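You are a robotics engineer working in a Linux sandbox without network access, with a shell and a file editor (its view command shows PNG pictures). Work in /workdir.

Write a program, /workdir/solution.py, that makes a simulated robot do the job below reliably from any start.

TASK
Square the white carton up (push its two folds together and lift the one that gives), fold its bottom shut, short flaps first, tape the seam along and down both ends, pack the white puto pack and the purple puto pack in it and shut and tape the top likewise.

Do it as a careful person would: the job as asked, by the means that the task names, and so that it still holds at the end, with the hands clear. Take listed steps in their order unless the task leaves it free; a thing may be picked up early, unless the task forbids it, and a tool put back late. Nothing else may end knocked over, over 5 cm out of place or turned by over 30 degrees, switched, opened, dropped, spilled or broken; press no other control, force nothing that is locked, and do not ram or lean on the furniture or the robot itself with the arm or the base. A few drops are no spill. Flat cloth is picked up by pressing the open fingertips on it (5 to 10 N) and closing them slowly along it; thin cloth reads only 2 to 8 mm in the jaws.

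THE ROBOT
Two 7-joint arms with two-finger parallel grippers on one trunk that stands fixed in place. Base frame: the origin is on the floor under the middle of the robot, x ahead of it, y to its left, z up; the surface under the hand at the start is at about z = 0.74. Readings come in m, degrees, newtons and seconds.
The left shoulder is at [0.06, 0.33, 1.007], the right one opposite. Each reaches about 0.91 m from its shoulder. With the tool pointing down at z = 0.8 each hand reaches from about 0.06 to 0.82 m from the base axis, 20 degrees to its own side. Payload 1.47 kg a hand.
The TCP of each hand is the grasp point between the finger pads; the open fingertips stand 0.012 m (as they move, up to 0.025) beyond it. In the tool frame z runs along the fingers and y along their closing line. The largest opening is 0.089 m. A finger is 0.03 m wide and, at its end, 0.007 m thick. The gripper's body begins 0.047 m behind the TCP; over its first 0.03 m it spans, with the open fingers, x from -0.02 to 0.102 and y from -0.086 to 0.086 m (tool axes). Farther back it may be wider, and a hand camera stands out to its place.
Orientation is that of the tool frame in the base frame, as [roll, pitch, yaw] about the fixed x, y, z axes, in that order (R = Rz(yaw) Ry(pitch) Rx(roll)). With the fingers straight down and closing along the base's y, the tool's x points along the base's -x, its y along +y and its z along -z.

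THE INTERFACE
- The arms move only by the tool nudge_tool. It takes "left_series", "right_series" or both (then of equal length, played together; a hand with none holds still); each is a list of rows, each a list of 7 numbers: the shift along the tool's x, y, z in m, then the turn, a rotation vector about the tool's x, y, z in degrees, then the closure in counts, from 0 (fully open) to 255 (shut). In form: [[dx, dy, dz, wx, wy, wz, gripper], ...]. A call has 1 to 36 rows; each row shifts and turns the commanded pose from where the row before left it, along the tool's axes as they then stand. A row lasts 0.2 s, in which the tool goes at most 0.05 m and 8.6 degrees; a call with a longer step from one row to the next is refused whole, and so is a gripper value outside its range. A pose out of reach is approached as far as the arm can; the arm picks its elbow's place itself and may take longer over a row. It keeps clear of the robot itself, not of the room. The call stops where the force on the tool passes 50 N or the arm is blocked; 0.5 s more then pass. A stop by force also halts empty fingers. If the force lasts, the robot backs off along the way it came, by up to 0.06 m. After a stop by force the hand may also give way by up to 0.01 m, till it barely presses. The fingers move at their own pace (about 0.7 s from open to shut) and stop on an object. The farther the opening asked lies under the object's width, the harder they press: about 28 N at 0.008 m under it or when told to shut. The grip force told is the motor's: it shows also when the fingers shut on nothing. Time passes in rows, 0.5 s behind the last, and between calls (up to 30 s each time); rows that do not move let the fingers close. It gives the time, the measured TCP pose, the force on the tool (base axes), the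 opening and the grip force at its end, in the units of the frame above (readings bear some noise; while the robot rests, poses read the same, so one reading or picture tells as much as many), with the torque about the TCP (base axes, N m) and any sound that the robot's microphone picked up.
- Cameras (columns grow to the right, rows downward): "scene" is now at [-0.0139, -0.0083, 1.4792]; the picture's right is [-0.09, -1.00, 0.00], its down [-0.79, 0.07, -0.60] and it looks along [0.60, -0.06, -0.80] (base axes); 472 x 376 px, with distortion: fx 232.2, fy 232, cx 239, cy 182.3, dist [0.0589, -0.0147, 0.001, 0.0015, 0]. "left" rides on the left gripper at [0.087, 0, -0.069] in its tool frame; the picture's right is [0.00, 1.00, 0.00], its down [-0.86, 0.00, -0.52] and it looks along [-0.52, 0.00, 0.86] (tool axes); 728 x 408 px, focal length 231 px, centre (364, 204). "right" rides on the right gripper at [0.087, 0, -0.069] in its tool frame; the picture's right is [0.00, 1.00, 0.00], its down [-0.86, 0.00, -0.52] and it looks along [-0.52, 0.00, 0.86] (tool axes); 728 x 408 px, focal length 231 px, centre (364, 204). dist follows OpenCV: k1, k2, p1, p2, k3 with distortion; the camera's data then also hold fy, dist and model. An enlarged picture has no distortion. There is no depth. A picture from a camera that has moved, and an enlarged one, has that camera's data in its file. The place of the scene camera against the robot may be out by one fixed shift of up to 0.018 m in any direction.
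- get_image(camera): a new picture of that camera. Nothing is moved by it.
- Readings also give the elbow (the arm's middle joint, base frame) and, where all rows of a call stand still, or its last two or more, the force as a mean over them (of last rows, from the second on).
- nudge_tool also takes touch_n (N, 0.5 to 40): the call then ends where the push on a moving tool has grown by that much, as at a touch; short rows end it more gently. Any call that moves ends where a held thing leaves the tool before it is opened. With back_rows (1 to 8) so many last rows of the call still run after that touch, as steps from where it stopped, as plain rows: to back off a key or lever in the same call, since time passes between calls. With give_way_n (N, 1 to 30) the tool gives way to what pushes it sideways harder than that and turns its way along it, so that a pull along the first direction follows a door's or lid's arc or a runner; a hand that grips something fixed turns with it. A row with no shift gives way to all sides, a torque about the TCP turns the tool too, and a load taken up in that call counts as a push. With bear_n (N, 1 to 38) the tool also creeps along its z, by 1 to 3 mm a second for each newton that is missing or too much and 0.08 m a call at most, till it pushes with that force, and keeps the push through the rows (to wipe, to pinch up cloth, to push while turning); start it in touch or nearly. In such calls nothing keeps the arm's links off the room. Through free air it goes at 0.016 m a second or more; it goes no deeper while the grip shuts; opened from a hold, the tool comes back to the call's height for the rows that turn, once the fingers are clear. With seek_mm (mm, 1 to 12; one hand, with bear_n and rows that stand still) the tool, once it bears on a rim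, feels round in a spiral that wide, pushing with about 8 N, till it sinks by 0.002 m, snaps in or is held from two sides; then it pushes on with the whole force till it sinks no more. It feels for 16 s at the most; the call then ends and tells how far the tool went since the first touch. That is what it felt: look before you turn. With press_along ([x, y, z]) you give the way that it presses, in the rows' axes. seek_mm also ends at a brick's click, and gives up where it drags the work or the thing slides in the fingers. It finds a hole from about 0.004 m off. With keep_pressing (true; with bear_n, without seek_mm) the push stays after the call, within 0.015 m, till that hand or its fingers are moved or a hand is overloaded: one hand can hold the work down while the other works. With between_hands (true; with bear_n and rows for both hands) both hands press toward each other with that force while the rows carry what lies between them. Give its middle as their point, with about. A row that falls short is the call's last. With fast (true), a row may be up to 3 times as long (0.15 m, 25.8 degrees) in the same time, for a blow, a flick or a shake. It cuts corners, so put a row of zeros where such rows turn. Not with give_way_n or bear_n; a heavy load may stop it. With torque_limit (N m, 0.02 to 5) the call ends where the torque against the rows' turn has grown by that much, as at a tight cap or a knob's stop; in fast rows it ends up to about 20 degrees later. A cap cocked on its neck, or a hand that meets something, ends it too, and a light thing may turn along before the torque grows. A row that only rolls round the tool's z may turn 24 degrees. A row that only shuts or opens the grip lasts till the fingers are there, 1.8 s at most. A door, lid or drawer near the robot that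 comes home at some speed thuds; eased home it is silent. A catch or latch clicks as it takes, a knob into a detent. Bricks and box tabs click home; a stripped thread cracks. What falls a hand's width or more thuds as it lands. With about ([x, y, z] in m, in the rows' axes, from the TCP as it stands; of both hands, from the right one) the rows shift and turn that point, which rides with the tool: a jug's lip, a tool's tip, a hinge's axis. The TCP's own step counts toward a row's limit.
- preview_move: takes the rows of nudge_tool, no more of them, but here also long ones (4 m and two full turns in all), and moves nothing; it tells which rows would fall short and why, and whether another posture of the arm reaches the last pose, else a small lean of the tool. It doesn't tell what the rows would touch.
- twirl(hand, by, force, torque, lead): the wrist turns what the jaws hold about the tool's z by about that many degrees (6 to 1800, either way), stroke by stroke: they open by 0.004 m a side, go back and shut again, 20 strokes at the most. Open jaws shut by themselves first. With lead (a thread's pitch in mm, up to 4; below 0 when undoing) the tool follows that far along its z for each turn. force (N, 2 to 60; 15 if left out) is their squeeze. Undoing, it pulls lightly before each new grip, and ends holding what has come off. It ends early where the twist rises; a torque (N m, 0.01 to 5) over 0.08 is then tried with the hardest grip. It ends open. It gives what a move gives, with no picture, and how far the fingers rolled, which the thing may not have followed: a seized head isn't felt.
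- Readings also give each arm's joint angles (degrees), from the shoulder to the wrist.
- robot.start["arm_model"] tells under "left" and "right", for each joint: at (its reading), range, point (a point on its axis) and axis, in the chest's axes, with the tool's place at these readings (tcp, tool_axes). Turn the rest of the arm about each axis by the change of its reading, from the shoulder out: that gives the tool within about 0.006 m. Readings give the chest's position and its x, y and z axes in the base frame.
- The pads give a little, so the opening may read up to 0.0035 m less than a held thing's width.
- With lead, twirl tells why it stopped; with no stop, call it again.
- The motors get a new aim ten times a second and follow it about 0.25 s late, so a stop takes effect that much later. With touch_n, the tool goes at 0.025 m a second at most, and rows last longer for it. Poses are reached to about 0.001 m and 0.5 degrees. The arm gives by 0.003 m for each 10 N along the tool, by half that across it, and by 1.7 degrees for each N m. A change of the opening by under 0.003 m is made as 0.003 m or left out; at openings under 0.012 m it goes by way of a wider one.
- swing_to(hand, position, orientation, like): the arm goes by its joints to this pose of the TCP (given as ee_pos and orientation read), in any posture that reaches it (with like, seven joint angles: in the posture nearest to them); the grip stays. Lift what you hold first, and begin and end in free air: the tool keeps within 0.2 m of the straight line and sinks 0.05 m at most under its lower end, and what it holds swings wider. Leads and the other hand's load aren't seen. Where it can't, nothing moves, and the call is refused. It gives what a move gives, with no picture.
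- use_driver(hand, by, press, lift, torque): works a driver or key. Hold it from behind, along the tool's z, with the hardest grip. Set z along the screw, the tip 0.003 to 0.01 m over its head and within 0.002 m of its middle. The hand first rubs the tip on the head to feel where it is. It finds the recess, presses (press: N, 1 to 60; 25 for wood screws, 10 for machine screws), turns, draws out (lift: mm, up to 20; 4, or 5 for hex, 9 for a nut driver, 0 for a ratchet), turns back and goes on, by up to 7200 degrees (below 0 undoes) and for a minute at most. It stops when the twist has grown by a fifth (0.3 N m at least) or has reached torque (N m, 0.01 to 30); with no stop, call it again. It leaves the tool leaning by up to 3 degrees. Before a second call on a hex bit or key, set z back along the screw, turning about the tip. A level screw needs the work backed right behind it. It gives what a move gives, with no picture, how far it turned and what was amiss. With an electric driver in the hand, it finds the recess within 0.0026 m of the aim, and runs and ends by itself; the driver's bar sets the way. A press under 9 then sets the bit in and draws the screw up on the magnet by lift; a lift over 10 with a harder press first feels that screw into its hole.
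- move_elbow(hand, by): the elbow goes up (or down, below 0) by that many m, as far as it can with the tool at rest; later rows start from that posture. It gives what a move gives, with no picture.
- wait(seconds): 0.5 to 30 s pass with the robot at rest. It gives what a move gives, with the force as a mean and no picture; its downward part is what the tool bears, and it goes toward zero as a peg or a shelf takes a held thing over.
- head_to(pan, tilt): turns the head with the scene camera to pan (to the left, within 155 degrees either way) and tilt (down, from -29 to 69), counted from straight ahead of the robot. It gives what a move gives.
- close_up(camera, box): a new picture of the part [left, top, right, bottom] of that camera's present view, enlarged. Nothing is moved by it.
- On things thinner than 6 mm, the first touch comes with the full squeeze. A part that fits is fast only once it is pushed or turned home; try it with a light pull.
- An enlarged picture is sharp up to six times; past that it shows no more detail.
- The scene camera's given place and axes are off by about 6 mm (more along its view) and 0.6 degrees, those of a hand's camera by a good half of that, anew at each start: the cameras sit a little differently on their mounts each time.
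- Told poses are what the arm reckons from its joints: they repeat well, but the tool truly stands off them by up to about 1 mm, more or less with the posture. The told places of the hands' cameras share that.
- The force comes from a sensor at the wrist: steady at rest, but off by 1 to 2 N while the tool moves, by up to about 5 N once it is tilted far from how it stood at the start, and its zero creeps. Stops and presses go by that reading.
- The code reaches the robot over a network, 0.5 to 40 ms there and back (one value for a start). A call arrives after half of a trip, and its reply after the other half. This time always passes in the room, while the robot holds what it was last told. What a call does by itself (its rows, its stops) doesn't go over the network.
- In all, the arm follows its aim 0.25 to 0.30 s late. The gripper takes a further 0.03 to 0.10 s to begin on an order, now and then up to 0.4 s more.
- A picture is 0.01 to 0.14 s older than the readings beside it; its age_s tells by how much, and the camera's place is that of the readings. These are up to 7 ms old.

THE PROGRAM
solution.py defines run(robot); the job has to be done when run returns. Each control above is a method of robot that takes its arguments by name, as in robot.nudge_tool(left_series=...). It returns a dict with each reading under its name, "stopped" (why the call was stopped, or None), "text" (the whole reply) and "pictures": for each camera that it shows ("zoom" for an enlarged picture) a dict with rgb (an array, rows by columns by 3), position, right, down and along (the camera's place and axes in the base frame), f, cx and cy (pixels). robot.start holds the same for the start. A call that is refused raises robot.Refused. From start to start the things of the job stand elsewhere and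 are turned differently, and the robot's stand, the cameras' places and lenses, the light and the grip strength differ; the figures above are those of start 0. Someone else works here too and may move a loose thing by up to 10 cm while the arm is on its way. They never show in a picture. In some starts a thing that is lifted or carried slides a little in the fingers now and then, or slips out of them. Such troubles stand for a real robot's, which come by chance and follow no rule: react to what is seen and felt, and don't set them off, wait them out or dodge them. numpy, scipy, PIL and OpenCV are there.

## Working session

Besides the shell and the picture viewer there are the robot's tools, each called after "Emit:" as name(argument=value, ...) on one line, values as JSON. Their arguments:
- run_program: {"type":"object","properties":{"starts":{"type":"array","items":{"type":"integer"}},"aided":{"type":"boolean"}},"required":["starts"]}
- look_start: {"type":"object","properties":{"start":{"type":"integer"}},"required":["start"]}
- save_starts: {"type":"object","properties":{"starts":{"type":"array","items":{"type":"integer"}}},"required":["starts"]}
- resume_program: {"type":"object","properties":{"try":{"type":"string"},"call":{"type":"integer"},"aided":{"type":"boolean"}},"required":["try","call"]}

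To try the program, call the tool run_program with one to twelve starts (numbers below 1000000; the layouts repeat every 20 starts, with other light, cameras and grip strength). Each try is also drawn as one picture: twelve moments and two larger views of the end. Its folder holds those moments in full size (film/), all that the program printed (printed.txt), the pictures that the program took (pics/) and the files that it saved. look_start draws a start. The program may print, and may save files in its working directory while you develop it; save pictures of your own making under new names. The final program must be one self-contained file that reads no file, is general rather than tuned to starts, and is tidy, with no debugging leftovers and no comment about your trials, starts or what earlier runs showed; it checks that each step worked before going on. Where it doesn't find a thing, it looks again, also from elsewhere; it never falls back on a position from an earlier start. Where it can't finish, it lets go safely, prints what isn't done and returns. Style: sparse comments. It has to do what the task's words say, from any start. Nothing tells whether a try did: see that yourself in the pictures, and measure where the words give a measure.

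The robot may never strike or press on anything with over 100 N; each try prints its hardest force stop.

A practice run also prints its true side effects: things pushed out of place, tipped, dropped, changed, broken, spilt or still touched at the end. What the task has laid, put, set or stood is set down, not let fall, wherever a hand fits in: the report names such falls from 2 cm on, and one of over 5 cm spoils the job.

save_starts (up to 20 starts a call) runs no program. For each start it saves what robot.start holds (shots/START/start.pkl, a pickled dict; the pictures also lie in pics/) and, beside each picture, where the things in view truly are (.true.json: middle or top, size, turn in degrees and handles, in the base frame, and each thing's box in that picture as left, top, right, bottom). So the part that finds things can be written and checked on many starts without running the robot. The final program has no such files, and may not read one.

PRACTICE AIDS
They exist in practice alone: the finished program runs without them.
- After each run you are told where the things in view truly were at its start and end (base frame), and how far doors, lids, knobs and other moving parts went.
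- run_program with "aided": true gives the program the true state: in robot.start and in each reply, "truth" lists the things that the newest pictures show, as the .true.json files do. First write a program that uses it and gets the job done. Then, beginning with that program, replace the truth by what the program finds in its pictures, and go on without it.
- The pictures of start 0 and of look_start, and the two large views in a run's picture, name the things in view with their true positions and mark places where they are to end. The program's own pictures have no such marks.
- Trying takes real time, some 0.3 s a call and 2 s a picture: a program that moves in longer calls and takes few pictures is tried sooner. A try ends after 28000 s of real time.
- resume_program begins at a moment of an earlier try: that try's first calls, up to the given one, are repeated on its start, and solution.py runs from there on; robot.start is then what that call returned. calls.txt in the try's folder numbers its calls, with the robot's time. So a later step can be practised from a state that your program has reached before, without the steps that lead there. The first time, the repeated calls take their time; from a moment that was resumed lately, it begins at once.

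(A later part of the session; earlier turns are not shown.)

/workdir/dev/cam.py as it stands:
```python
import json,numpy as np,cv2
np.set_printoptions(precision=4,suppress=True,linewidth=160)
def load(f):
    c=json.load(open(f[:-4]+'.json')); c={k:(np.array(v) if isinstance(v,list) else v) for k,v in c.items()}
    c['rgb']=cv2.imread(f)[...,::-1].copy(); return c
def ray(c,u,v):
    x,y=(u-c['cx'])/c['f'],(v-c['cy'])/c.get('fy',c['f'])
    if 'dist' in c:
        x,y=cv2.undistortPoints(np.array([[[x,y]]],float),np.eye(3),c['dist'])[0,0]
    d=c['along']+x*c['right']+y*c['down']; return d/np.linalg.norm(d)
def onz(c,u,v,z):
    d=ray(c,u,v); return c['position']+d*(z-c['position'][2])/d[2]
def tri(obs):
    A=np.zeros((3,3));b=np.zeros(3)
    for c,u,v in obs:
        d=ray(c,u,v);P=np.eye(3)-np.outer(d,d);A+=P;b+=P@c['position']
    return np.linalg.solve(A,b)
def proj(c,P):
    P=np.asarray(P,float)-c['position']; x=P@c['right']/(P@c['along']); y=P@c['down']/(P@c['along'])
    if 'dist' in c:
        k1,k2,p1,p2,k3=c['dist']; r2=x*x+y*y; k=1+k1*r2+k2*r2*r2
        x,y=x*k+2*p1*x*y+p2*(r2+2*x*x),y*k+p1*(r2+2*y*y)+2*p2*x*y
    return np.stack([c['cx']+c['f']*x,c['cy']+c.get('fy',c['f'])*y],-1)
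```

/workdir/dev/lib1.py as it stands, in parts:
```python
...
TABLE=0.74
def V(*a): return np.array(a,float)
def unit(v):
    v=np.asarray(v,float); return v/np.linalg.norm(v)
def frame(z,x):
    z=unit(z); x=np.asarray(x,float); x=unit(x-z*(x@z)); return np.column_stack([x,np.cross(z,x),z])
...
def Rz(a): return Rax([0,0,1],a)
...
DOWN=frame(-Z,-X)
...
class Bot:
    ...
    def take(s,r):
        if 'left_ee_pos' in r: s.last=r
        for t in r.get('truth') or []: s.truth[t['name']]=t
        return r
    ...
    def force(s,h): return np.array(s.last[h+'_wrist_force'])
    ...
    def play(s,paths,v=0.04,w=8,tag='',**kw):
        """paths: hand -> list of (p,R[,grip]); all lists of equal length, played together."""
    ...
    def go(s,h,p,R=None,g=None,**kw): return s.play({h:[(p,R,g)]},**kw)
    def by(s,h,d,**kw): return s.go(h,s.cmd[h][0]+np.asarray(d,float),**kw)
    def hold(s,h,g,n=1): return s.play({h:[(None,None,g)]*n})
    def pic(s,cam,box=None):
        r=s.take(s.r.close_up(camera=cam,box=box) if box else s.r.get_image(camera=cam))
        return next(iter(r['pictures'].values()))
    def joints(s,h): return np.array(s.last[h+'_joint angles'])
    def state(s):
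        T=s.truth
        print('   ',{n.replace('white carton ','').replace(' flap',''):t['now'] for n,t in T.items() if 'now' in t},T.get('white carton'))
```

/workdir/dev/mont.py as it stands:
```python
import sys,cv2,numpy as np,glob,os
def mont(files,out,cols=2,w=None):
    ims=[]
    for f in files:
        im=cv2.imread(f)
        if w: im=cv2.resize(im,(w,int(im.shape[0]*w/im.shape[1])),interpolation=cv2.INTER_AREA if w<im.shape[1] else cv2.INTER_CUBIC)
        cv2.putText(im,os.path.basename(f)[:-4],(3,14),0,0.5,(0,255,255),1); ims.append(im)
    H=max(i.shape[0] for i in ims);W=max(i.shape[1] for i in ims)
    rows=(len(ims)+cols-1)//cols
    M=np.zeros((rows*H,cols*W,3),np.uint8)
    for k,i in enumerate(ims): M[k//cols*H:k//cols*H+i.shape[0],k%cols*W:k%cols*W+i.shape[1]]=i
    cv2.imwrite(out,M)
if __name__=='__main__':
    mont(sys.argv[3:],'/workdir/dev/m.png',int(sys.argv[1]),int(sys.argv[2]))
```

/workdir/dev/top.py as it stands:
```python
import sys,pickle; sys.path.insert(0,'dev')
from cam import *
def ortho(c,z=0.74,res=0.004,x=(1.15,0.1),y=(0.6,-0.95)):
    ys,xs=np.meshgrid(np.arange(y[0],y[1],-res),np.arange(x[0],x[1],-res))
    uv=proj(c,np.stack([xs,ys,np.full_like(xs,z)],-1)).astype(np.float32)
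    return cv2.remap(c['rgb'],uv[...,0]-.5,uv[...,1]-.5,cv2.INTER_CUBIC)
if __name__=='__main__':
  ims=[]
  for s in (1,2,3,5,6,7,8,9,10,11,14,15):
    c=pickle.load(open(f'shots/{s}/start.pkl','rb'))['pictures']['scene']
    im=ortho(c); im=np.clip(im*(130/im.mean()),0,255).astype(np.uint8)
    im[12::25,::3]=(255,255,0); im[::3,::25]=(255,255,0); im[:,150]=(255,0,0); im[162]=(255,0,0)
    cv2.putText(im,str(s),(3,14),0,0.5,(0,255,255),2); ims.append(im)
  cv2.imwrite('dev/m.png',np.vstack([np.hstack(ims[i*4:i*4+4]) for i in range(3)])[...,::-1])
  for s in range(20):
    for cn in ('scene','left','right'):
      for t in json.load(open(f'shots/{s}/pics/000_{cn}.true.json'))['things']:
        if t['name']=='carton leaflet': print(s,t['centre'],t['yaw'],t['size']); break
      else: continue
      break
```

View /workdir/dev/m.png

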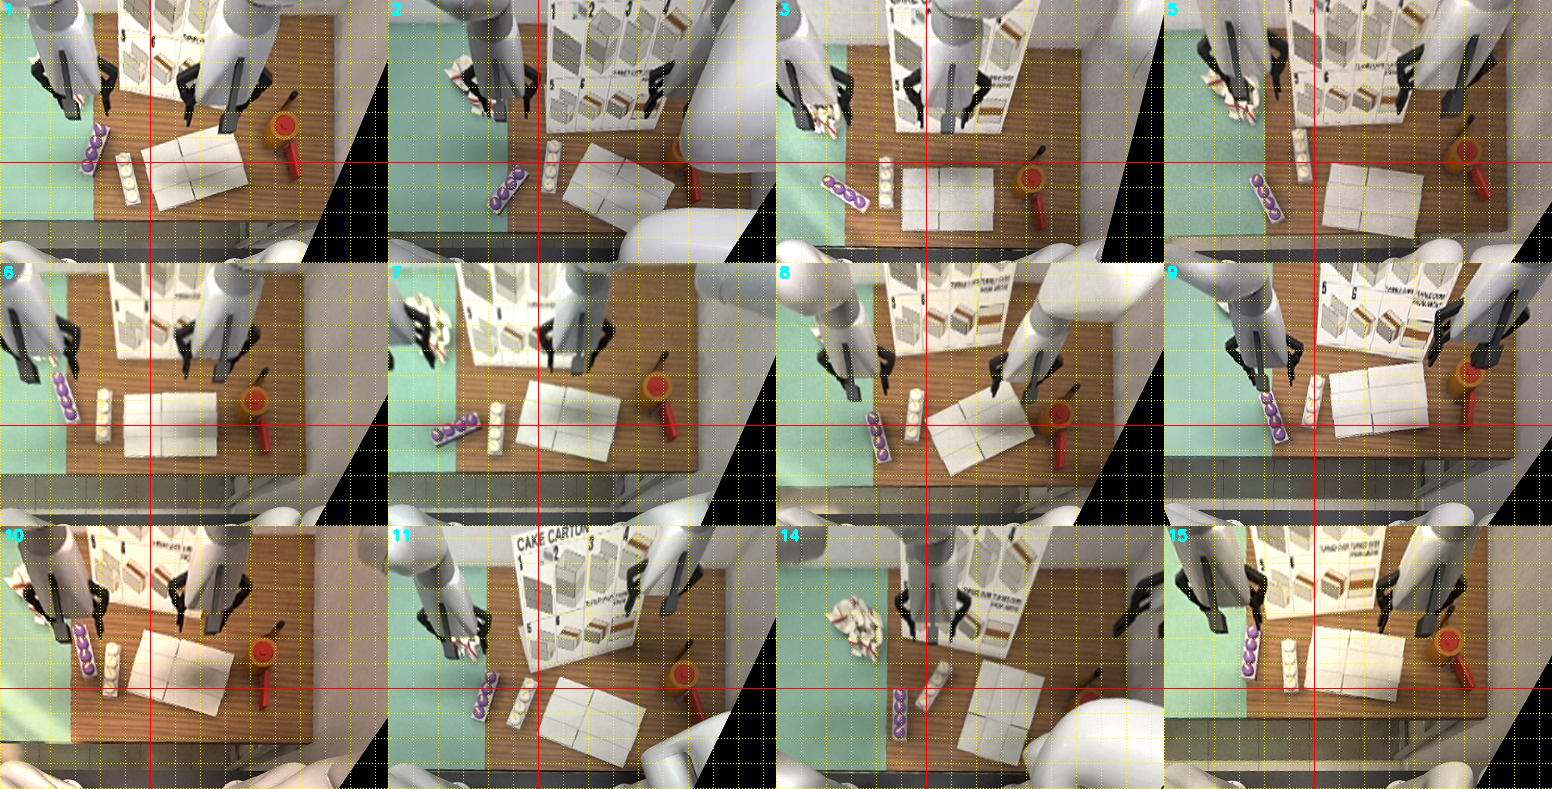

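```bash
cd /workdir
cat > dev/kin.py <<'E'
import numpy as np,pickle
from scipy.spatial.transform import Rotation as Rot
np.set_printoptions(precision=3,suppress=True,linewidth=160)
def rot(a,t):
    x,y,z=a;K=np.array([[0,-z,y],[z,0,-x],[-y,x,0]]);return np.eye(3)+np.sin(t)*K+(1-np.cos(t))*K@K
class Arm:
    def __init__(s,m,chest=(0,0,1.007)):
        s.q0=np.radians(m['at']);s.lim=np.radians(m['range']);s.pt=np.array(m['point'])+chest
        s.ax=np.array(m['axis']);s.ax/=np.linalg.norm(s.ax,axis=1)[:,None];s.tcp=np.array(m['tcp'])+chest;s.R=np.array(m['tool_axes']).T
    def fk(s,q):
        R=np.eye(3);t=np.zeros(3);P=[];A=[]
        for i in range(7):
            P.append(R@s.pt[i]+t);A.append(R@s.ax[i])
            r=rot(s.ax[i],q[i]-s.q0[i]);t=t+R@(s.pt[i]-r@s.pt[i]);R=R@r
        p=R@s.tcp+t;P=np.array(P);A=np.array(A)
        return p,R@s.R,P,np.vstack([np.cross(A,p-P).T,A.T])
    def track(s,q,p,R,n=30,wr=0.3,W=None):
        p0,R0,_,_=s.fk(q);rv=Rot.from_matrix(R@R0.T).as_rotvec();q=q.copy()
        for k in list(range(1,n+1))+[n]*5:
            pc,Rc,P,J=s.fk(q)
            e=np.r_[p0+(p-p0)*k/n-pc,wr*Rot.from_matrix(Rot.from_rotvec(rv*k/n).as_matrix()@R0@Rc.T).as_rotvec()]
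            J=J.copy();J[3:]*=wr
            q=np.clip(q+J.T@np.linalg.solve(J@J.T+1e-4*np.eye(6),e),s.lim[:,0],s.lim[:,1])
        return q
ST=pickle.load(open('/workdir/shots/0/start.pkl','rb'))
ARM={h:Arm(ST['arm_model'][h]) for h in ('left','right')}
if __name__=='__main__':
    a=ARM['right']
    Q=np.radians([[-7.,65.6,-36.1,39.7,58.3,95.8,-120.],[19.3,42.9,-47.1,91.8,68.3,61.5,-99.3],[29.3,39.7,-51.5,101.3,71.7,49.4,-86.],[19.3,60.6,-53.5,57.6,46.4,79.3,-52.3],[19.2,57.,-48.3,61.,41.2,77.2,-98.2],[24.4,50.6,-45.3,72.5,32.8,68.1,-138.6],[19.9,70.,-52.5,34.,29.8,90.7,-81.1],[3.8,51.1,-19.5,59.3,15.9,70.7,6.4]])
    for i in range(len(Q)-1):
        p,R,P,_=a.fk(Q[i+1]); print(p,P[3],np.degrees(a.track(Q[i],p,R)-Q[i+1]).round(0))
    a=ARM['left'];q1=np.radians([30.3,-44.1,-33.5,141.8,-23.1,78.2,-170.1]);p,R,P,_=a.fk(q1);print(p,P[3],np.degrees(a.track(a.q0,p,R)-q1).round(0))
    q1=np.radians([31.6,-6.7,-27.9,165.1,-8.9,21.2,-167.7]);p,R,P,_=a.fk(q1);print(p,P[3],np.degrees(a.track(a.q0,p,R)-q1).round(0))
    for h in ARM: print(h,ARM[h].fk(np.zeros(7))[:3])
E
python3 dev/kin.py
```

```text
[ 0.705 -0.433  0.865] [ 0.286 -0.292  1.197] [-0. -0.  1.  0. -0. -0.  0.]
[ 0.697 -0.426  0.866] [ 0.265 -0.262  1.212] [-0. -0.  1.  0. -0. -0.  0.]
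[ 0.742 -0.401  0.872] [ 0.329 -0.28   1.124] [ 0.  1. -1. -0.  1.  0. -0.]
[ 0.733 -0.394  0.871] [ 0.323 -0.28   1.137] [-0. -0.  0.  0. -0. -0.  0.]
[ 0.718 -0.386  0.869] [ 0.303 -0.261  1.164] [ 0.  0. -0. -0.  0.  0. -0.]
[ 0.747 -0.338  0.879] [ 0.343 -0.272  1.077] [ 0.  0. -0. -0.  0.  0. -0.]
[ 0.742 -0.412  0.872] [ 0.32  -0.33   1.152] [ 16.  11. -37.  -2.  33.   9. -12.]
[0.35  0.399 1.   ] [-0.074  0.442  1.248] [-7.  3.  5.  0.  4. -2. -4.]
[0.349 0.3   0.764] [0.083 0.345 1.303] [-2.  0.  2.  0.  1. -0. -0.]
left (array([-0.041,  0.33 ,  1.889]), array([[-1., -0., -0.],
       [ 0., -1.,  0.],
       [-0.,  0.,  1.]]), array([[ 0.06 ,  0.33 ,  1.007],
       [ 0.06 ,  0.33 ,  1.007],
       [ 0.06 ,  0.33 ,  1.3  ],
       [ 0.112,  0.33 ,  1.3  ],
       [ 0.035,  0.33 ,  1.643],
       [ 0.035,  0.33 ,  1.643],
       [-0.041,  0.33 ,  1.739]]))
right (array([-0.041, -0.33 ,  1.889]), array([[-1.,  0.,  0.],
       [-0., -1.,  0.],
       [ 0.,  0.,  1.]]), array([[ 0.06 , -0.33 ,  1.007],
       [ 0.06 , -0.33 ,  1.007],
       [ 0.06 , -0.33 ,  1.3  ],
       [ 0.113, -0.33 ,  1.3  ],
       [ 0.035, -0.33 ,  1.642],
       [ 0.035, -0.33 ,  1.642],
       [-0.041, -0.33 ,  1.739]]))
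```

```bash
cd /workdir && python3 - <<'E'
s=open('dev/lib1.py').read()
s=s.replace("""        print('   ',{n.replace('white carton ','').replace(' flap',''):t['now'] for n,t in T.items() if 'now' in t},T.get('white carton'))""",
"""        c=T.get('white carton',{}); ab=lambda n:''.join(w[0] for w in n.split()[2:4])
        print('    ',' '.join(f"{ab(n)}={t['now']:.0f}"+('' if n in s.fresh else '?') for n,t in sorted(T.items(),key=lambda a:ab(a[0])[::-1]) if 'now' in t),c.get('centre'),c.get('yaw'),c.get('tilt'),'' if 'white carton' in s.fresh else '?')""")
s=s.replace("""        for t in r.get('truth') or []: s.truth[t['name']]=t""","""        s.fresh={t['name'] for t in r.get('truth') or []}
        for t in r.get('truth') or []: s.truth[t['name']]=t""")
s=s.replace("""msg+=f" {h[0]} p{p} e{(e*1000).round(1)} a{a:.1f} F{s.force(h)} g{s.last[h+'_finger_gap']}\"""","""msg+=f" {h[0]}{p.round(3)} F{s.force(h)}"+(f" ERR{(e*1000).round(0)} {a:.0f}" if np.linalg.norm(e)>0.002 or a>1.5 else '')""")
open('dev/lib1.py','w').write(s)
E
cat dev/lib1.py > solution.py; cat >> solution.py <<'E'

def run(robot):
    b=Bot(robot)
    T=b.truth['white carton']; c=V(*T['centre'][:2],TABLE); u=Rz(T['yaw'])@X; v=np.cross(Z,u)
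    b.play({'left':[([0.5,0.1,1.0],Rz(90)@DOWN)],'right':[([0.5,-0.25,1.0],Rz(-90)@DOWN)]})
    lean=lambda s,a:frame(-Z*np.cos(np.radians(a))+s*u*np.sin(np.radians(a)),v)
    tip=lambda p,R:(p-R[:,2]*0.0245,R,255)
    A=c-0.11*u; B=c+0.26*u
    b.play({'left':[tip(A-0.018*u+0.15*Z,lean(1,10)),tip(A-0.018*u+0.015*Z,lean(1,10))],'right':[tip(B+0.02*u+0.15*Z,lean(-1,15)),tip(B+0.02*u+0.015*Z,lean(-1,15))]})
    print(b.joints('left'),b.joints('right'))
    b.by('left',-0.03*Z,touch_n=3,v=0.004); b.by('left',0.001*Z)
    b.by('right',-0.03*Z,touch_n=3,v=0.004); b.by('right',0.001*Z)
    b.by('left',0.012*u,v=0.004); b.pic('scene'); b.state()
    b.by('right',-0.025*u,touch_n=5,v=0.004); b.state()
    print(b.force('left'))
    b.pic('scene',[200,110,400,270]);b.state()
    p0=b.cmd['right'][0]; l0=b.cmd['left'][0]; a0=np.radians(2)
    for a in (10,20,35,50):
        r=np.radians(a)
        b.go('right',p0+0.15*((np.cos(r)-np.cos(a0))*u+(np.sin(r)-np.sin(a0))*Z)-0.001*u,v=0.008); b.state()
    b.pic('scene',[200,110,400,270]);b.state()
E
```

```text
(no output)
```

Emit:
run_program(starts=[6], aided=true)

```text
start 6: the program ran to its end; ended at 21 s after 15 calls; force stops 0; side effects: cake carton right is still touched; cake carton left is still touched; cake carton back is still touched; picture: runs/007_start6/film.png
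truly, at the start (base frame, m): white carton middle [0.516, -0.015, 0.741], turned -90.0 degrees; white puto pack middle [0.546, 0.17, 0.762], turned -2.0 degrees; white carton inside top [0.471, -0.015, 0.818], turned -90.0 degrees; purple puto pack middle [0.616, 0.321, 0.762], turned -161.0 degrees; white carton back bottom flap middle [0.428, -0.165, 0.75], turned to 0.0 degrees (shut 90.0, open 0.0); white carton back wall middle [0.516, -0.165, 0.75], turned to 178.0 degrees (shut 90.0, open 0.0); white carton front bottom flap middle [0.428, -0.015, 0.741], turned to 0.0 degrees (shut 90.0, open 0.0); white carton back top flap middle [0.604, -0.165, 0.75], turned to 0.0 degrees (shut 90.0, open 0.0); white carton left bottom flap middle [0.431, 0.02, 0.748], turned to 0.0 degrees (shut 90.0, open 0.0); white carton left wall middle [0.516, 0.02, 0.748], turned to 2.0 degrees (shut 90.0, open 0.0); white carton front top flap middle [0.604, -0.015, 0.741], turned to 0.0 degrees (shut 90.0, open 0.0); white carton left top flap middle [0.601, 0.02, 0.748], turned to 0.0 degrees (shut 90.0, open 0.0); red tape gun middle [0.54, -0.416, 0.769], turned 10.0 degrees
truly, at the end (base frame, m): white carton middle [0.517, -0.011, 0.741], turned -90.0 degrees; white puto pack middle [0.546, 0.172, 0.762], turned -2.0 degrees; white carton inside top [0.472, -0.011, 0.818], turned -90.0 degrees; purple puto pack middle [0.616, 0.321, 0.762], turned -161.0 degrees; white carton left wall middle [0.517, 0.053, 0.802], turned to 50.5 degrees (shut 90.0, open 0.0); white carton right wall middle [0.516, -0.17, 0.8], turned to 50.5 degrees (shut 90.0, open 0.0); white carton left top flap middle [0.601, 0.052, 0.802], turned to 0.0 degrees (shut 90.0, open 0.0); white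 carton left bottom flap middle [0.432, 0.053, 0.802], turned to 0.0 degrees (shut 90.0, open 0.0); white carton back wall middle [0.516, -0.106, 0.861], turned to 129.5 degrees (shut 90.0, open 0.0); white carton right bottom flap middle [0.432, -0.17, 0.8], turned to -0.0 degrees (shut 90.0, open 0.0); white carton right top flap middle [0.601, -0.17, 0.8], turned to -0.0 degrees (shut 90.0, open 0.0); white carton back bottom flap middle [0.429, -0.106, 0.861], turned to -0.0 degrees (shut 90.0, open 0.0); white carton back top flap middle [0.604, -0.106, 0.861], turned to -0.0 degrees (shut 90.0, open 0.0); white carton front top flap middle [0.605, -0.011, 0.742], turned to 0.0 degrees (shut 90.0, open 0.0); white carton front bottom flap middle [0.429, -0.011, 0.742], turned to 0.1 degrees (shut 90.0, open 0.0); red tape gun middle [0.54, -0.416, 0.769], turned 10.0 degrees
truly, parts that move: white carton back bottom flap turns from 90 (shut) to 0 (open) degrees: 0 at the start, 0 to 0 on the way, -0 at the end; white carton back wall turns from 90 (shut) to 0 (open) degrees: 178 at the start, 129.5 to 178 on the way, 129.5 at the end; white carton front bottom flap turns from 90 (shut) to 0 (open) degrees: 0 at the start, 0 to 0.1 on the way, 0.1 at the end; white carton back top flap turns from 90 (shut) to 0 (open) degrees: 0 at the start, 0 to 0 on the way, -0 at the end; white carton left bottom flap turns from 90 (shut) to 0 (open) degrees: 0 at the start, 0 to 0 on the way, 0 at the end; white carton left wall turns from 90 (shut) to 0 (open) degrees: 2 at the start, 2 to 50.5 on the way, 50.5 at the end; white carton front top flap turns from 90 (shut) to 0 (open) degrees: 0 at the start, 0 to 0 on the way, 0 at the end; white carton left top flap turns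 from 90 (shut) to 0 (open) degrees: 0 at the start, 0 to 0 on the way, 0 at the end
3.0  l[0.5   0.1   1.001] F[-0.3  0.3 -0.3] r[ 0.5  -0.25  1.  ] F[-0.3  0.1  0. ]  
6.9  l[0.516 0.118 0.78 ] F[ 0.3  0.2 -0.3] r[ 0.516 -0.302  0.779] F[-0.1  0.2  0.2]  
[ 31.9  21.8  -9.3 124.   23.8  32.7   3.4] [ 44.4  25.  -46.8 128.   49.   45.9 -38.1]
8.6  l[0.516 0.118 0.765] F[0.3 0.  0.2] ERR[ 0.  1. 16.] 0 stopped in row 6 (left hand): the force on the tool changed by as much 
9.3  l[0.516 0.118 0.766] F[ 0.1  0.2 -0.3]  
11.0  r[ 0.516 -0.302  0.765] F[-0.3 -0.2  0.9] ERR[-0. -1. 16.] 0 stopped in row 6 (right hand): the force on the tool changed by as muc 
11.7  r[ 0.516 -0.302  0.766] F[-0.3  0.   0. ]  
12.8  l[0.516 0.106 0.766] F[-0.1  0.2 -0.5]  
     bb=0 fb=0 lb=0 bt=0 ft=0 lt=0 bw=178 lw=2 [0.516, -0.015, 0.741] -90.0 0 
15.0  r[ 0.516 -0.282  0.766] F[ 0.  -1.  -0.2] ERR[ 1. -5.  0.] 0 stopped in row 7 (right hand): the force on the tool changed by as muc 
     bb=0 fb=0 lb=0 bt=0 ft=0 lt=0 bw=178 lw=2 [0.516, -0.011, 0.742] -90.0 0 
[ 0.1  0.9 -0.4]
     bb=0 fb=0 lb=0 bt=0 ft=0 lt=0 bw=178 lw=2 [0.516, -0.011, 0.742] -90.0 0 
16.2  r[ 0.515 -0.28   0.786] F[-0.1 -2.7 -0.4]  
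     bb=0 fb=0 lb=0 bt=0 ft=0 lt=0 bw=178 lw=2 [0.516, -0.009, 0.748] -90.0 3 
17.5  r[ 0.516 -0.275  0.812] F[-0.4 -5.4  0. ] ERR[-0. -3.  1.] 0  
     bb=0 fb=0 lb=0 bt=0 ft=0 lt=0 bw=178 lw=2 [0.516, -0.007, 0.755] -90.0 7 
19.1  r[ 0.517 -0.263  0.848] F[ -0.1 -13.3   2.6] ERR[ 1. -9.  1.] 1  
     bb=0 fb=0 lb=0 bt=0 ft=0 lt=0 bw=178 lw=2 [0.517, 0.0, 0.766] -90.0 13 
20.6  r[ 0.516 -0.229  0.876] F[-0.1 -2.9  0.9]  
     bb=-0 fb=0 lb=0 bt=-0 ft=0 lt=0 bw=130 lw=50 [0.517, -0.011, 0.741] -90.0 0 
     bb=-0 fb=0 lb=0 rb=-0 bt=-0 ft=0 lt=0 bw=130 lw=50 [0.517, -0.011, 0.741] -90.0 0
```

```bash
cd /workdir && python3 dev/mont.py 2 472 $(ls runs/007_start6/pics/*zoom.png)
```

```text
(no output)
```

View /workdir/dev/m.png

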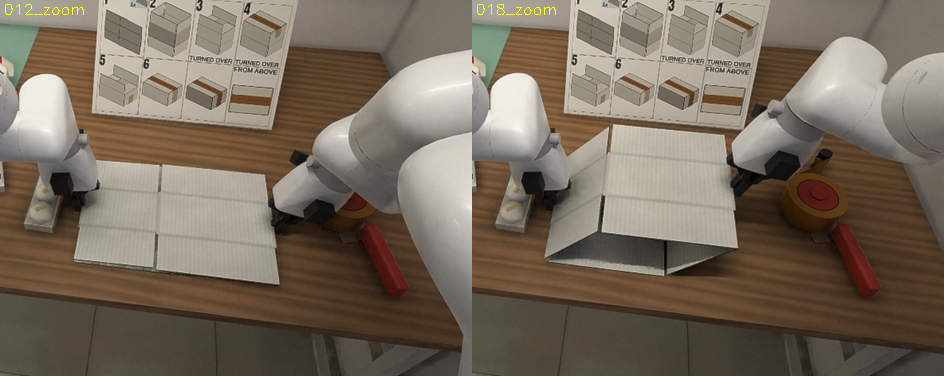

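```bash
cd /workdir && cat dev/lib1.py > solution.py; cat >> solution.py <<'E'

def run(robot):
    b=Bot(robot)
    u=-Y; v=X
    lean=lambda s,a:frame(-Z*np.cos(np.radians(a))+s*u*np.sin(np.radians(a)),v)
    tip=lambda p,R:(p-R[:,2]*0.0245,R,255)
    A=V(0.516,0.099,TABLE)
    def st(s,th,ll,lr,rho=0.135,back=0):
        t=np.radians(th); d=np.cos(t)*u+np.sin(t)*Z; n=np.sin(t)*u-np.cos(t)*Z
        return tip(A+s*u-0.008*u+0.008*Z,lean(1,ll)),tip(A+(s+0.22)*u+rho*d+(0.008+back)*n,lean(-1,lr))
    def go(*S):
        P=[st(*s) for s in S]; b.play({'left':[p[0] for p in P],'right':[p[1] for p in P]},v=0.01,w=3); b.state()
    go((0.03,55,20,20),(0.06,60,35,30))
    b.pic('scene')
    go((0.08,75,45,35))
    go((0.09,90,55,40))
    b.pic('scene',[200,110,400,270])
    go((0.09,75,55,40))
    go((0.09,65,55,40))
    go((0.09,55,55,40))
    go((0.09,45,55,40))
    go((0.09,60,55,40),(0.09,75,55,40),(0.10,90,60,40))
    go((0.11,105,65,45))
    go((0.11,120,68,45))
    b.pic('scene',[200,110,400,270])
    for th in (110,100,90,80,70): go((0.11,th,68,45))
    b.pic('scene',[200,110,400,270]); b.state()
    robot.wait(seconds=10); b.pic('scene'); b.state()
    print(b.joints('left'),b.joints('right'))
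E
```

```text
(no output)
```

Emit:
resume_program(try="007_start6", call=15, aided=true)

```text
start 6: the program ran to its end; ended at 53 s after 21 calls; force stops 6, the hardest at 57 N; side effects: cake carton left is still touched; cake carton right is still touched; picture: runs/008_start6/film.png
truly, at the start (base frame, m): white carton middle [0.516, -0.015, 0.741], turned -90.0 degrees; white puto pack middle [0.546, 0.17, 0.762], turned -2.0 degrees; white carton inside top [0.471, -0.015, 0.818], turned -90.0 degrees; purple puto pack middle [0.616, 0.321, 0.762], turned -161.0 degrees; white carton back bottom flap middle [0.428, -0.165, 0.75], turned to 0.0 degrees (shut 90.0, open 0.0); white carton back wall middle [0.516, -0.165, 0.75], turned to 178.0 degrees (shut 90.0, open 0.0); white carton front bottom flap middle [0.428, -0.015, 0.741], turned to 0.0 degrees (shut 90.0, open 0.0); white carton back top flap middle [0.604, -0.165, 0.75], turned to 0.0 degrees (shut 90.0, open 0.0); white carton left bottom flap middle [0.431, 0.02, 0.748], turned to 0.0 degrees (shut 90.0, open 0.0); white carton left wall middle [0.516, 0.02, 0.748], turned to 2.0 degrees (shut 90.0, open 0.0); white carton front top flap middle [0.604, -0.015, 0.741], turned to 0.0 degrees (shut 90.0, open 0.0); white carton left top flap middle [0.601, 0.02, 0.748], turned to 0.0 degrees (shut 90.0, open 0.0); red tape gun middle [0.54, -0.416, 0.769], turned 10.0 degrees
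truly, at the end (base frame, m): white carton middle [0.52, -0.104, 0.741], turned -91.0 degrees; white puto pack middle [0.551, 0.193, 0.762], turned -6.0 degrees; white carton inside top [0.476, -0.104, 0.818], turned -91.0 degrees; purple puto pack middle [0.616, 0.321, 0.762], turned -161.0 degrees; white carton left wall middle [0.522, -0.023, 0.813], turned to 66.3 degrees (shut 90.0, open 0.0); white carton right wall middle [0.518, -0.246, 0.811], turned to 66.3 degrees (shut 90.0, open 0.0); white carton left top flap middle [0.606, -0.024, 0.813], turned to 0.0 degrees (shut 90.0, open 0.0); white carton left bottom flap middle [0.437, -0.022, 0.813], turned to 0.0 degrees (shut 90.0, open 0.0); white carton right bottom flap middle [0.434, -0.245, 0.811], turned to -0.0 degrees (shut 90.0, open 0.0); white carton right top flap middle [0.603, -0.247, 0.811], turned to -0.0 degrees (shut 90.0, open 0.0); white carton back wall middle [0.519, -0.164, 0.882], turned to 113.7 degrees (shut 90.0, open 0.0); white carton front top flap middle [0.608, -0.106, 0.742], turned to 0.1 degrees (shut 90.0, open 0.0); white carton back bottom flap middle [0.431, -0.163, 0.882], turned to 0.0 degrees (shut 90.0, open 0.0); white carton back top flap middle [0.607, -0.166, 0.882], turned to 0.0 degrees (shut 90.0, open 0.0); white carton front bottom flap middle [0.432, -0.103, 0.742], turned to 0.2 degrees (shut 90.0, open 0.0); red tape gun middle [0.54, -0.416, 0.769], turned 10.0 degrees
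truly, parts that move: white carton back bottom flap turns from 90 (shut) to 0 (open) degrees: 0 at the start, 0 to 0 on the way, 0 at the end; white carton back wall turns from 90 (shut) to 0 (open) degrees: 178 at the start, 69 to 178 on the way, 113.7 at the end; white carton front bottom flap turns from 90 (shut) to 0 (open) degrees: 0 at the start, 0 to 0.2 on the way, 0.2 at the end; white carton back top flap turns from 90 (shut) to 0 (open) degrees: 0 at the start, 0 to 0 on the way, 0 at the end; white carton left bottom flap turns from 90 (shut) to 0 (open) degrees: 0 at the start, 0 to 0 on the way, 0 at the end; white carton left wall turns from 90 (shut) to 0 (open) degrees: 2 at the start, 2 to 111 on the way, 66.3 at the end; white carton front top flap turns from 90 (shut) to 0 (open) degrees: 0 at the start, 0 to 0.1 on the way, 0.1 at the end; white carton left top flap turns from 90 (shut) to 0 (open) degrees: 0 at the start, 0 to 0 on the way, 0 at the end
35 lw=45 rw=45 [0.517, -0.093, 0.741] -90.0 0 
33.4  l[0.518 0.035 0.763] F[-1.3  0.4  2.1] ERR[2. 6. 3.] 2 r[ 0.518 -0.25   0.897] F[-0.9 -1.4  1.6] ERR[ 2. -5.  3.] 1 stopped in row 11 (left hand): the force on the tool passed its limit  
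     bb=0 fb=0 lb=0 rb=-0 bt=0 ft=0 lt=0 rt=-0 bw=97 lw=83 rw=83 [0.519, -0.1, 0.741] -90.0 0 
34.7  l[0.526 0.03  0.768] F[-0.6  0.6  1. ] ERR[10. 10.  9.] 3 r[ 0.516 -0.229  0.891] F[ 0.1 -1.2 -0.1] ERR[-0. -7.  1.] 2 stopped in row 3 (left hand): the force on the tool passed its limit a 
     bb=0 fb=0 lb=0 rb=-0 bt=0 ft=0 lt=0 rt=-0 bw=84 lw=96 rw=96 [0.521, -0.11, 0.742] -92.0 0 
36.1  l[0.526 0.029 0.769] F[ 0.6  0.4 -0.8] ERR[10.  9. 12.] 5 r[ 0.515 -0.202  0.883] F[ 0.2 -1.  -0.6] ERR[ -1. -14.   5.] 0 stopped in row 5 (left hand): the force on the tool passed its limit a 
     bb=0 fb=0 lb=0 rb=-0 bt=0 ft=0 lt=0 rt=-0 bw=69 lw=111 rw=111 [0.521, -0.115, 0.743] -92.0 0 
37.1  l[0.526 0.025 0.771] F[ 3.2  8.5 24.6] ERR[10.  6. 13.] 4 r[ 0.516 -0.21   0.887] F[-0.2 -1.1 -0.3]  
     bb=0 fb=0 lb=0 rb=-0 bt=0 ft=0 lt=0 rt=-0 bw=72 lw=108 rw=108 [0.521, -0.118, 0.745] -92.0 0 
38.4  l[0.527 0.028 0.77 ] F[ 0.8  2.1 -0.7] ERR[11.  8. 13.] 5 r[ 0.517 -0.227  0.89 ] F[-0.3 -1.  -0.9] ERR[ 1.  6. -2.] 0 stopped in row 3 (left hand): the force on the tool passed its limit a 
     bb=0 fb=0 lb=0 rb=-0 bt=0 ft=0 lt=0 rt=-0 bw=82 lw=98 rw=98 [0.521, -0.112, 0.742] -91.0 0 
39.3  l[0.526 0.024 0.771] F[ 0.7 -0.3 -0.6] ERR[10.  4. 14.] 3 r[ 0.515 -0.233  0.891] F[-0.2 -1.6 -0.4] ERR[-1. 23. -2.] 0 stopped in row 3 (left hand): the force on the tool passed its limit a 
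     bb=0 fb=0 lb=0 rb=-0 bt=0 ft=0 lt=0 rt=-0 bw=83 lw=97 rw=97 [0.52, -0.116, 0.742] -91.0 0 
40.9  l[0.526 0.024 0.771] F[ 3.7  5.5 25. ] ERR[ 9.  4. 14.] 3 r[ 0.516 -0.278  0.888] F[-0.3 -0.5 -0.6]  
     bb=0 fb=0 lb=0 rb=-0 bt=0 ft=0 lt=0 rt=-0 bw=104 lw=76 rw=76 [0.52, -0.109, 0.741] -91.0 0 
42.1  l[0.526 0.025 0.77 ] F[ 1.4  0.6 -1.5] ERR[10.  5. 12.] 4 r[ 0.517 -0.296  0.884] F[ 0.2 -0.8  0.1] ERR[1. 6. 2.] 0 stopped in row 3 (left hand): the force on the tool passed its limit a 
     bb=0 fb=0 lb=0 rb=-0 bt=0 ft=0 lt=0 rt=-0 bw=113 lw=67 rw=67 [0.52, -0.105, 0.741] -91.0 0 
     bb=0 fb=0 lb=0 rb=-0 bt=0 ft=0 lt=0 rt=-0 bw=113 lw=67 rw=67 [0.52, -0.105, 0.741] -91.0 0 
     bb=0 fb=0 lb=0 rb=-0 bt=0 ft=0 lt=0 rt=-0 bw=114 lw=66 rw=66 [0.52, -0.104, 0.741] -91.0 0 
[ -2.7  38.9  19.7 116.6  83.8  50.  -60.9] [ 29.4  18.7 -47.8 120.7  57.4  77.6 -48.5]
```

```bash
cd /workdir && python3 dev/mont.py 3 472 $(ls $(ls -d runs/* | tail -1)/pics/*zoom.png | tail -3)
```

```text
(no output)
```

View /workdir/dev/m.png

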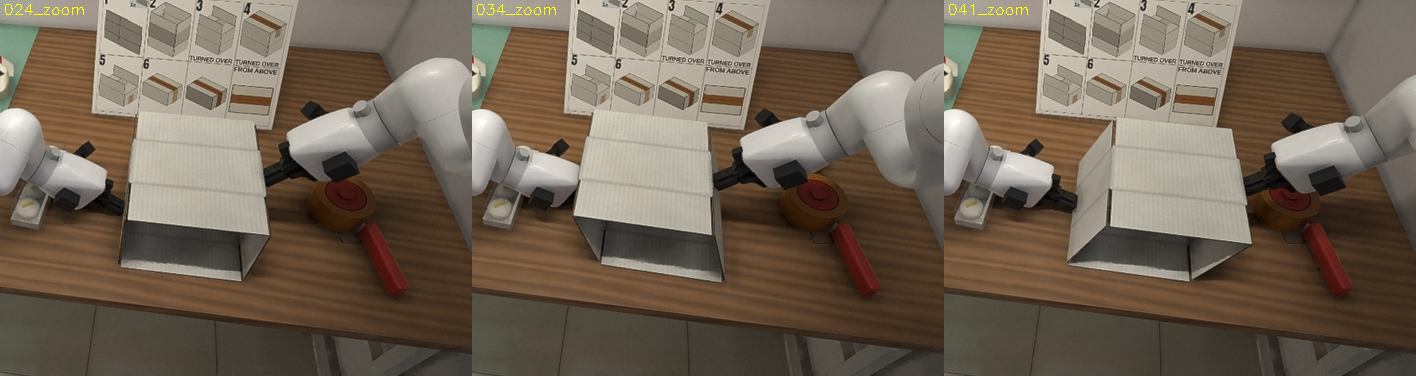

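```bash
cd /workdir && head -17 runs/008_start6/printed.txt | cut -c1-150 | sed 's/bb=.*bw/bw/'; cat dev/lib1.py > solution.py; cat >> solution.py <<'E'

def run(robot):
    b=Bot(robot)
    b.play({'left':[([0.5,0.13,1.1],frame(unit([0,-0.856,0.517]),Z))],'right':[([0.5,-0.13,1.03],DOWN)]})
    box=[364-175,204-120,364+175,204+76]
    b.pic('left',box)
    b.go('right',None,Rz(-90)@DOWN); b.pic('left',box)
    b.go('right',None,Rz(-170)@DOWN);b.go('right',None,Rz(-270)@DOWN); b.pic('left',box)
    b.hold('right',95); b.pic('left',box)
    b.hold('right',255); b.pic('left',box)
    b.go('right',None,Rz(-180)@DOWN); b.pic('left',box)
E
```

```text
23.0  l[0.516 0.065 0.768] F[0.7 7.2 0.3] ERR[ 0.  4. -0.] 1 r[ 0.519 -0.27   0.881] F[ 1.2 -7.5  9. ] ERR[ 3. -3.  7.] 1  
     bw=123 lw=57 [0.518, -0.061, 0.741] -90.0 0 
24.4  l[0.518 0.05  0.766] F[ 0.5 10.1  3.1] ERR[2. 6. 0.] 0 r[ 0.518 -0.259  0.894] F[ 0.3 -5.7  8.5] ERR[ 2. -2.  5.] 1  
     bw=110 lw=70 [0.519, -0.079, 0.741] -90.0 0 
25.7  l[0.516 0.039 0.761] F[0.  4.7 1.1] r[ 0.518 -0.233  0.898] F[-0.1 -2.   6.4] ERR[1. 2. 4.] 0  
     bw=92 lw=88 [0.517, -0.096, 0.741] -90.0 0 
27.1  l[0.517 0.036 0.762] F[1.4 2.4 1.2] r[ 0.517 -0.269  0.891] F[ 0.3 -3.2  5.6] ERR[1. 0. 4.] 1  
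     bw=106 lw=74 rw=74 [0.517, -0.097, 0.741] -90.0 0 
28.2  l[0.515 0.036 0.761] F[1.3 0.9 0.8] r[ 0.518 -0.292  0.882] F[-0.1 -4.8  7.5] ERR[ 1. -1.  5.] 1  
     bw=115 lw=65 rw=65 [0.517, -0.096, 0.741] -90.0 0 
29.4  l[0.515 0.036 0.761] F[0.5 1.8 0.8] r[ 0.518 -0.312  0.869] F[-0.1 -6.3  7.2] ERR[ 2. -1.  4.] 0  
     bw=125 lw=55 rw=55 [0.517, -0.094, 0.741] -90.0 0 
30.5  l[0.516 0.037 0.762] F[0.5 3.2 1.5] r[ 0.518 -0.33   0.852] F[ 0.1 -7.1  6. ] ERR[ 2. -3.  3.] 0  
     bw=135 lw=45 rw=45 [0.517, -0.093, 0.741] -90.0 0 
33.4  l[0.518 0.035 0.763] F[-1.3  0.4  2.1] ERR[2. 6. 3.] 2 r[ 0.518 -0.25   0.897] F[-0.9 -1.4  1.6] ERR[ 2. -5.  3.] 1 stopped in row 11 (left hand
     bw=97 lw=83 rw=83 [0.519, -0.1, 0.741] -90.0 0 
34.7  l[0.526 0.03  0.768] F[-0.6  0.6  1. ] ERR[10. 10.  9.] 3 r[ 0.516 -0.229  0.891] F[ 0.1 -1.2 -0.1] ERR[-0. -7.  1.] 2 stopped in row 3 (left ha
```

Emit:
run_program(starts=[6], aided=true)

```text
start 6: the program ran to its end; ended at 18 s after 13 calls; force stops 0; side effects: none; picture: runs/009_start6/film.png
truly, at the start (base frame, m): white carton middle [0.516, -0.015, 0.741], turned -90.0 degrees; white puto pack middle [0.546, 0.17, 0.762], turned -2.0 degrees; white carton inside top [0.471, -0.015, 0.818], turned -90.0 degrees; purple puto pack middle [0.616, 0.321, 0.762], turned -161.0 degrees; white carton back bottom flap middle [0.428, -0.165, 0.75], turned to 0.0 degrees (shut 90.0, open 0.0); white carton back wall middle [0.516, -0.165, 0.75], turned to 178.0 degrees (shut 90.0, open 0.0); white carton front bottom flap middle [0.428, -0.015, 0.741], turned to 0.0 degrees (shut 90.0, open 0.0); white carton back top flap middle [0.604, -0.165, 0.75], turned to 0.0 degrees (shut 90.0, open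 0.0); white carton left bottom flap middle [0.431, 0.02, 0.748], turned to 0.0 degrees (shut 90.0, open 0.0); white carton left wall middle [0.516, 0.02, 0.748], turned to 2.0 degrees (shut 90.0, open 0.0); white carton front top flap middle [0.604, -0.015, 0.741], turned to 0.0 degrees (shut 90.0, open 0.0); white carton left top flap middle [0.601, 0.02, 0.748], turned to 0.0 degrees (shut 90.0, open 0.0); red tape gun middle [0.54, -0.416, 0.769], turned 10.0 degrees
truly, at the end (base frame, m): white carton middle [0.516, -0.015, 0.741], turned -90.0 degrees; white puto pack middle [0.546, 0.17, 0.762], turned -2.0 degrees; white carton inside top [0.471, -0.015, 0.818], turned -90.0 degrees; purple puto pack middle [0.616, 0.321, 0.762], turned -161.0 degrees; white carton back wall middle [0.516, -0.165, 0.75], turned to 178.0 degrees (shut 90.0, open 0.0); white carton back bottom flap middle [0.428, -0.165, 0.75], turned to 0.0 degrees (shut 90.0, open 0.0); white carton back top flap middle [0.604, -0.165, 0.75], turned to 0.0 degrees (shut 90.0, open 0.0); white carton front bottom flap middle [0.428, -0.015, 0.741], turned to 0.0 degrees (shut 90.0, open 0.0); white carton left wall middle [0.516, 0.02, 0.748], turned to 2.0 degrees (shut 90.0, open 0.0); white carton left bottom flap middle [0.431, 0.02, 0.748], turned to 0.0 degrees (shut 90.0, open 0.0); white carton front top flap middle [0.604, -0.015, 0.741], turned to 0.0 degrees (shut 90.0, open 0.0); white carton left top flap middle [0.601, 0.02, 0.748], turned to 0.0 degrees (shut 90.0, open 0.0); red tape gun middle [0.54, -0.416, 0.769], turned 10.0 degrees; carton leaflet middle [0.885, -0.09, 0.873], turned -90.0 degrees
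truly, parts that move: white carton back bottom flap turns from 90 (shut) to 0 (open) degrees: 0 at the start, 0 to 0 on the way, 0 at the end; white carton back wall turns from 90 (shut) to 0 (open) degrees: 178 at the start, 178 to 178 on the way, 178 at the end; white carton front bottom flap turns from 90 (shut) to 0 (open) degrees: 0 at the start, 0 to 0 on the way, 0 at the end; white carton back top flap turns from 90 (shut) to 0 (open) degrees: 0 at the start, 0 to 0 on the way, 0 at the end; white carton left bottom flap turns from 90 (shut) to 0 (open) degrees: 0 at the start, 0 to 0 on the way, 0 at the end; white carton left wall turns from 90 (shut) to 0 (open) degrees: 2 at the start, 2 to 2 on the way, 2 at the end; white carton front top flap turns from 90 (shut) to 0 (open) degrees: 0 at the start, 0 to 0 on the way, 0 at the end; white carton left top flap turns from 90 (shut) to 0 (open) degrees: 0 at the start, 0 to 0 on the way, 0 at the end
4.2  l[0.5  0.13 1.1 ] F[ 0.3 -0.6 -1.2] r[ 0.5  -0.13  1.03] F[-0.1  0.   0.2]  
7.2  r[ 0.5  -0.13  1.03] F[0.  0.3 0.1]  
9.7  r[ 0.5  -0.13  1.03] F[-0.1  0.2  0.1]  
12.9  r[ 0.5  -0.13  1.03] F[-0.2  0.1 -0.1]  
14.1  r[ 0.5  -0.13  1.03] F[-0.1 -0.1 -0.1]  
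15.2  r[ 0.5  -0.13  1.03] F[-0.2 -0.1  0. ]  
18.2  r[ 0.5  -0.13  1.03] F[-0.1 -0.1  0.2]
```

```bash
cd /workdir && cat > dev/g2.py <<'E'
import sys,glob; sys.path.insert(0,'dev')
from cam import *
ims=[]
for f in sorted(glob.glob('runs/009_start6/pics/*zoom.png')):
    c=load(f)
    xs,zs=np.meshgrid(np.arange(0.12,-0.12,-0.0006),np.arange(0.24,-0.04,-0.0006))
    uv=proj(c,np.stack([0.5+xs,np.full_like(xs,-0.13),1.03+zs],-1)).astype(np.float32)
    im=cv2.remap(c['rgb'],uv[...,0]-.5,uv[...,1]-.5,cv2.INTER_CUBIC); im=(255*(im/255)**0.55).astype(np.uint8)
    for k in range(-6,7): im[::4,min(399,int(round(200+k*0.02/0.0006)))]=(255,255,0) if k else (255,0,0)
    for k in range(14): im[int(round(k*0.02/0.0006)),::4]=(255,255,0) if k!=12 else (255,0,0)
    ims.append(im)
cv2.imwrite('dev/m.png',np.vstack([np.hstack(ims[:3]),np.hstack(ims[3:])])[...,::-1]); print(c['position'])
E
python3 dev/g2.py
```

```text
[0.5006 0.2351 1.1387]
```

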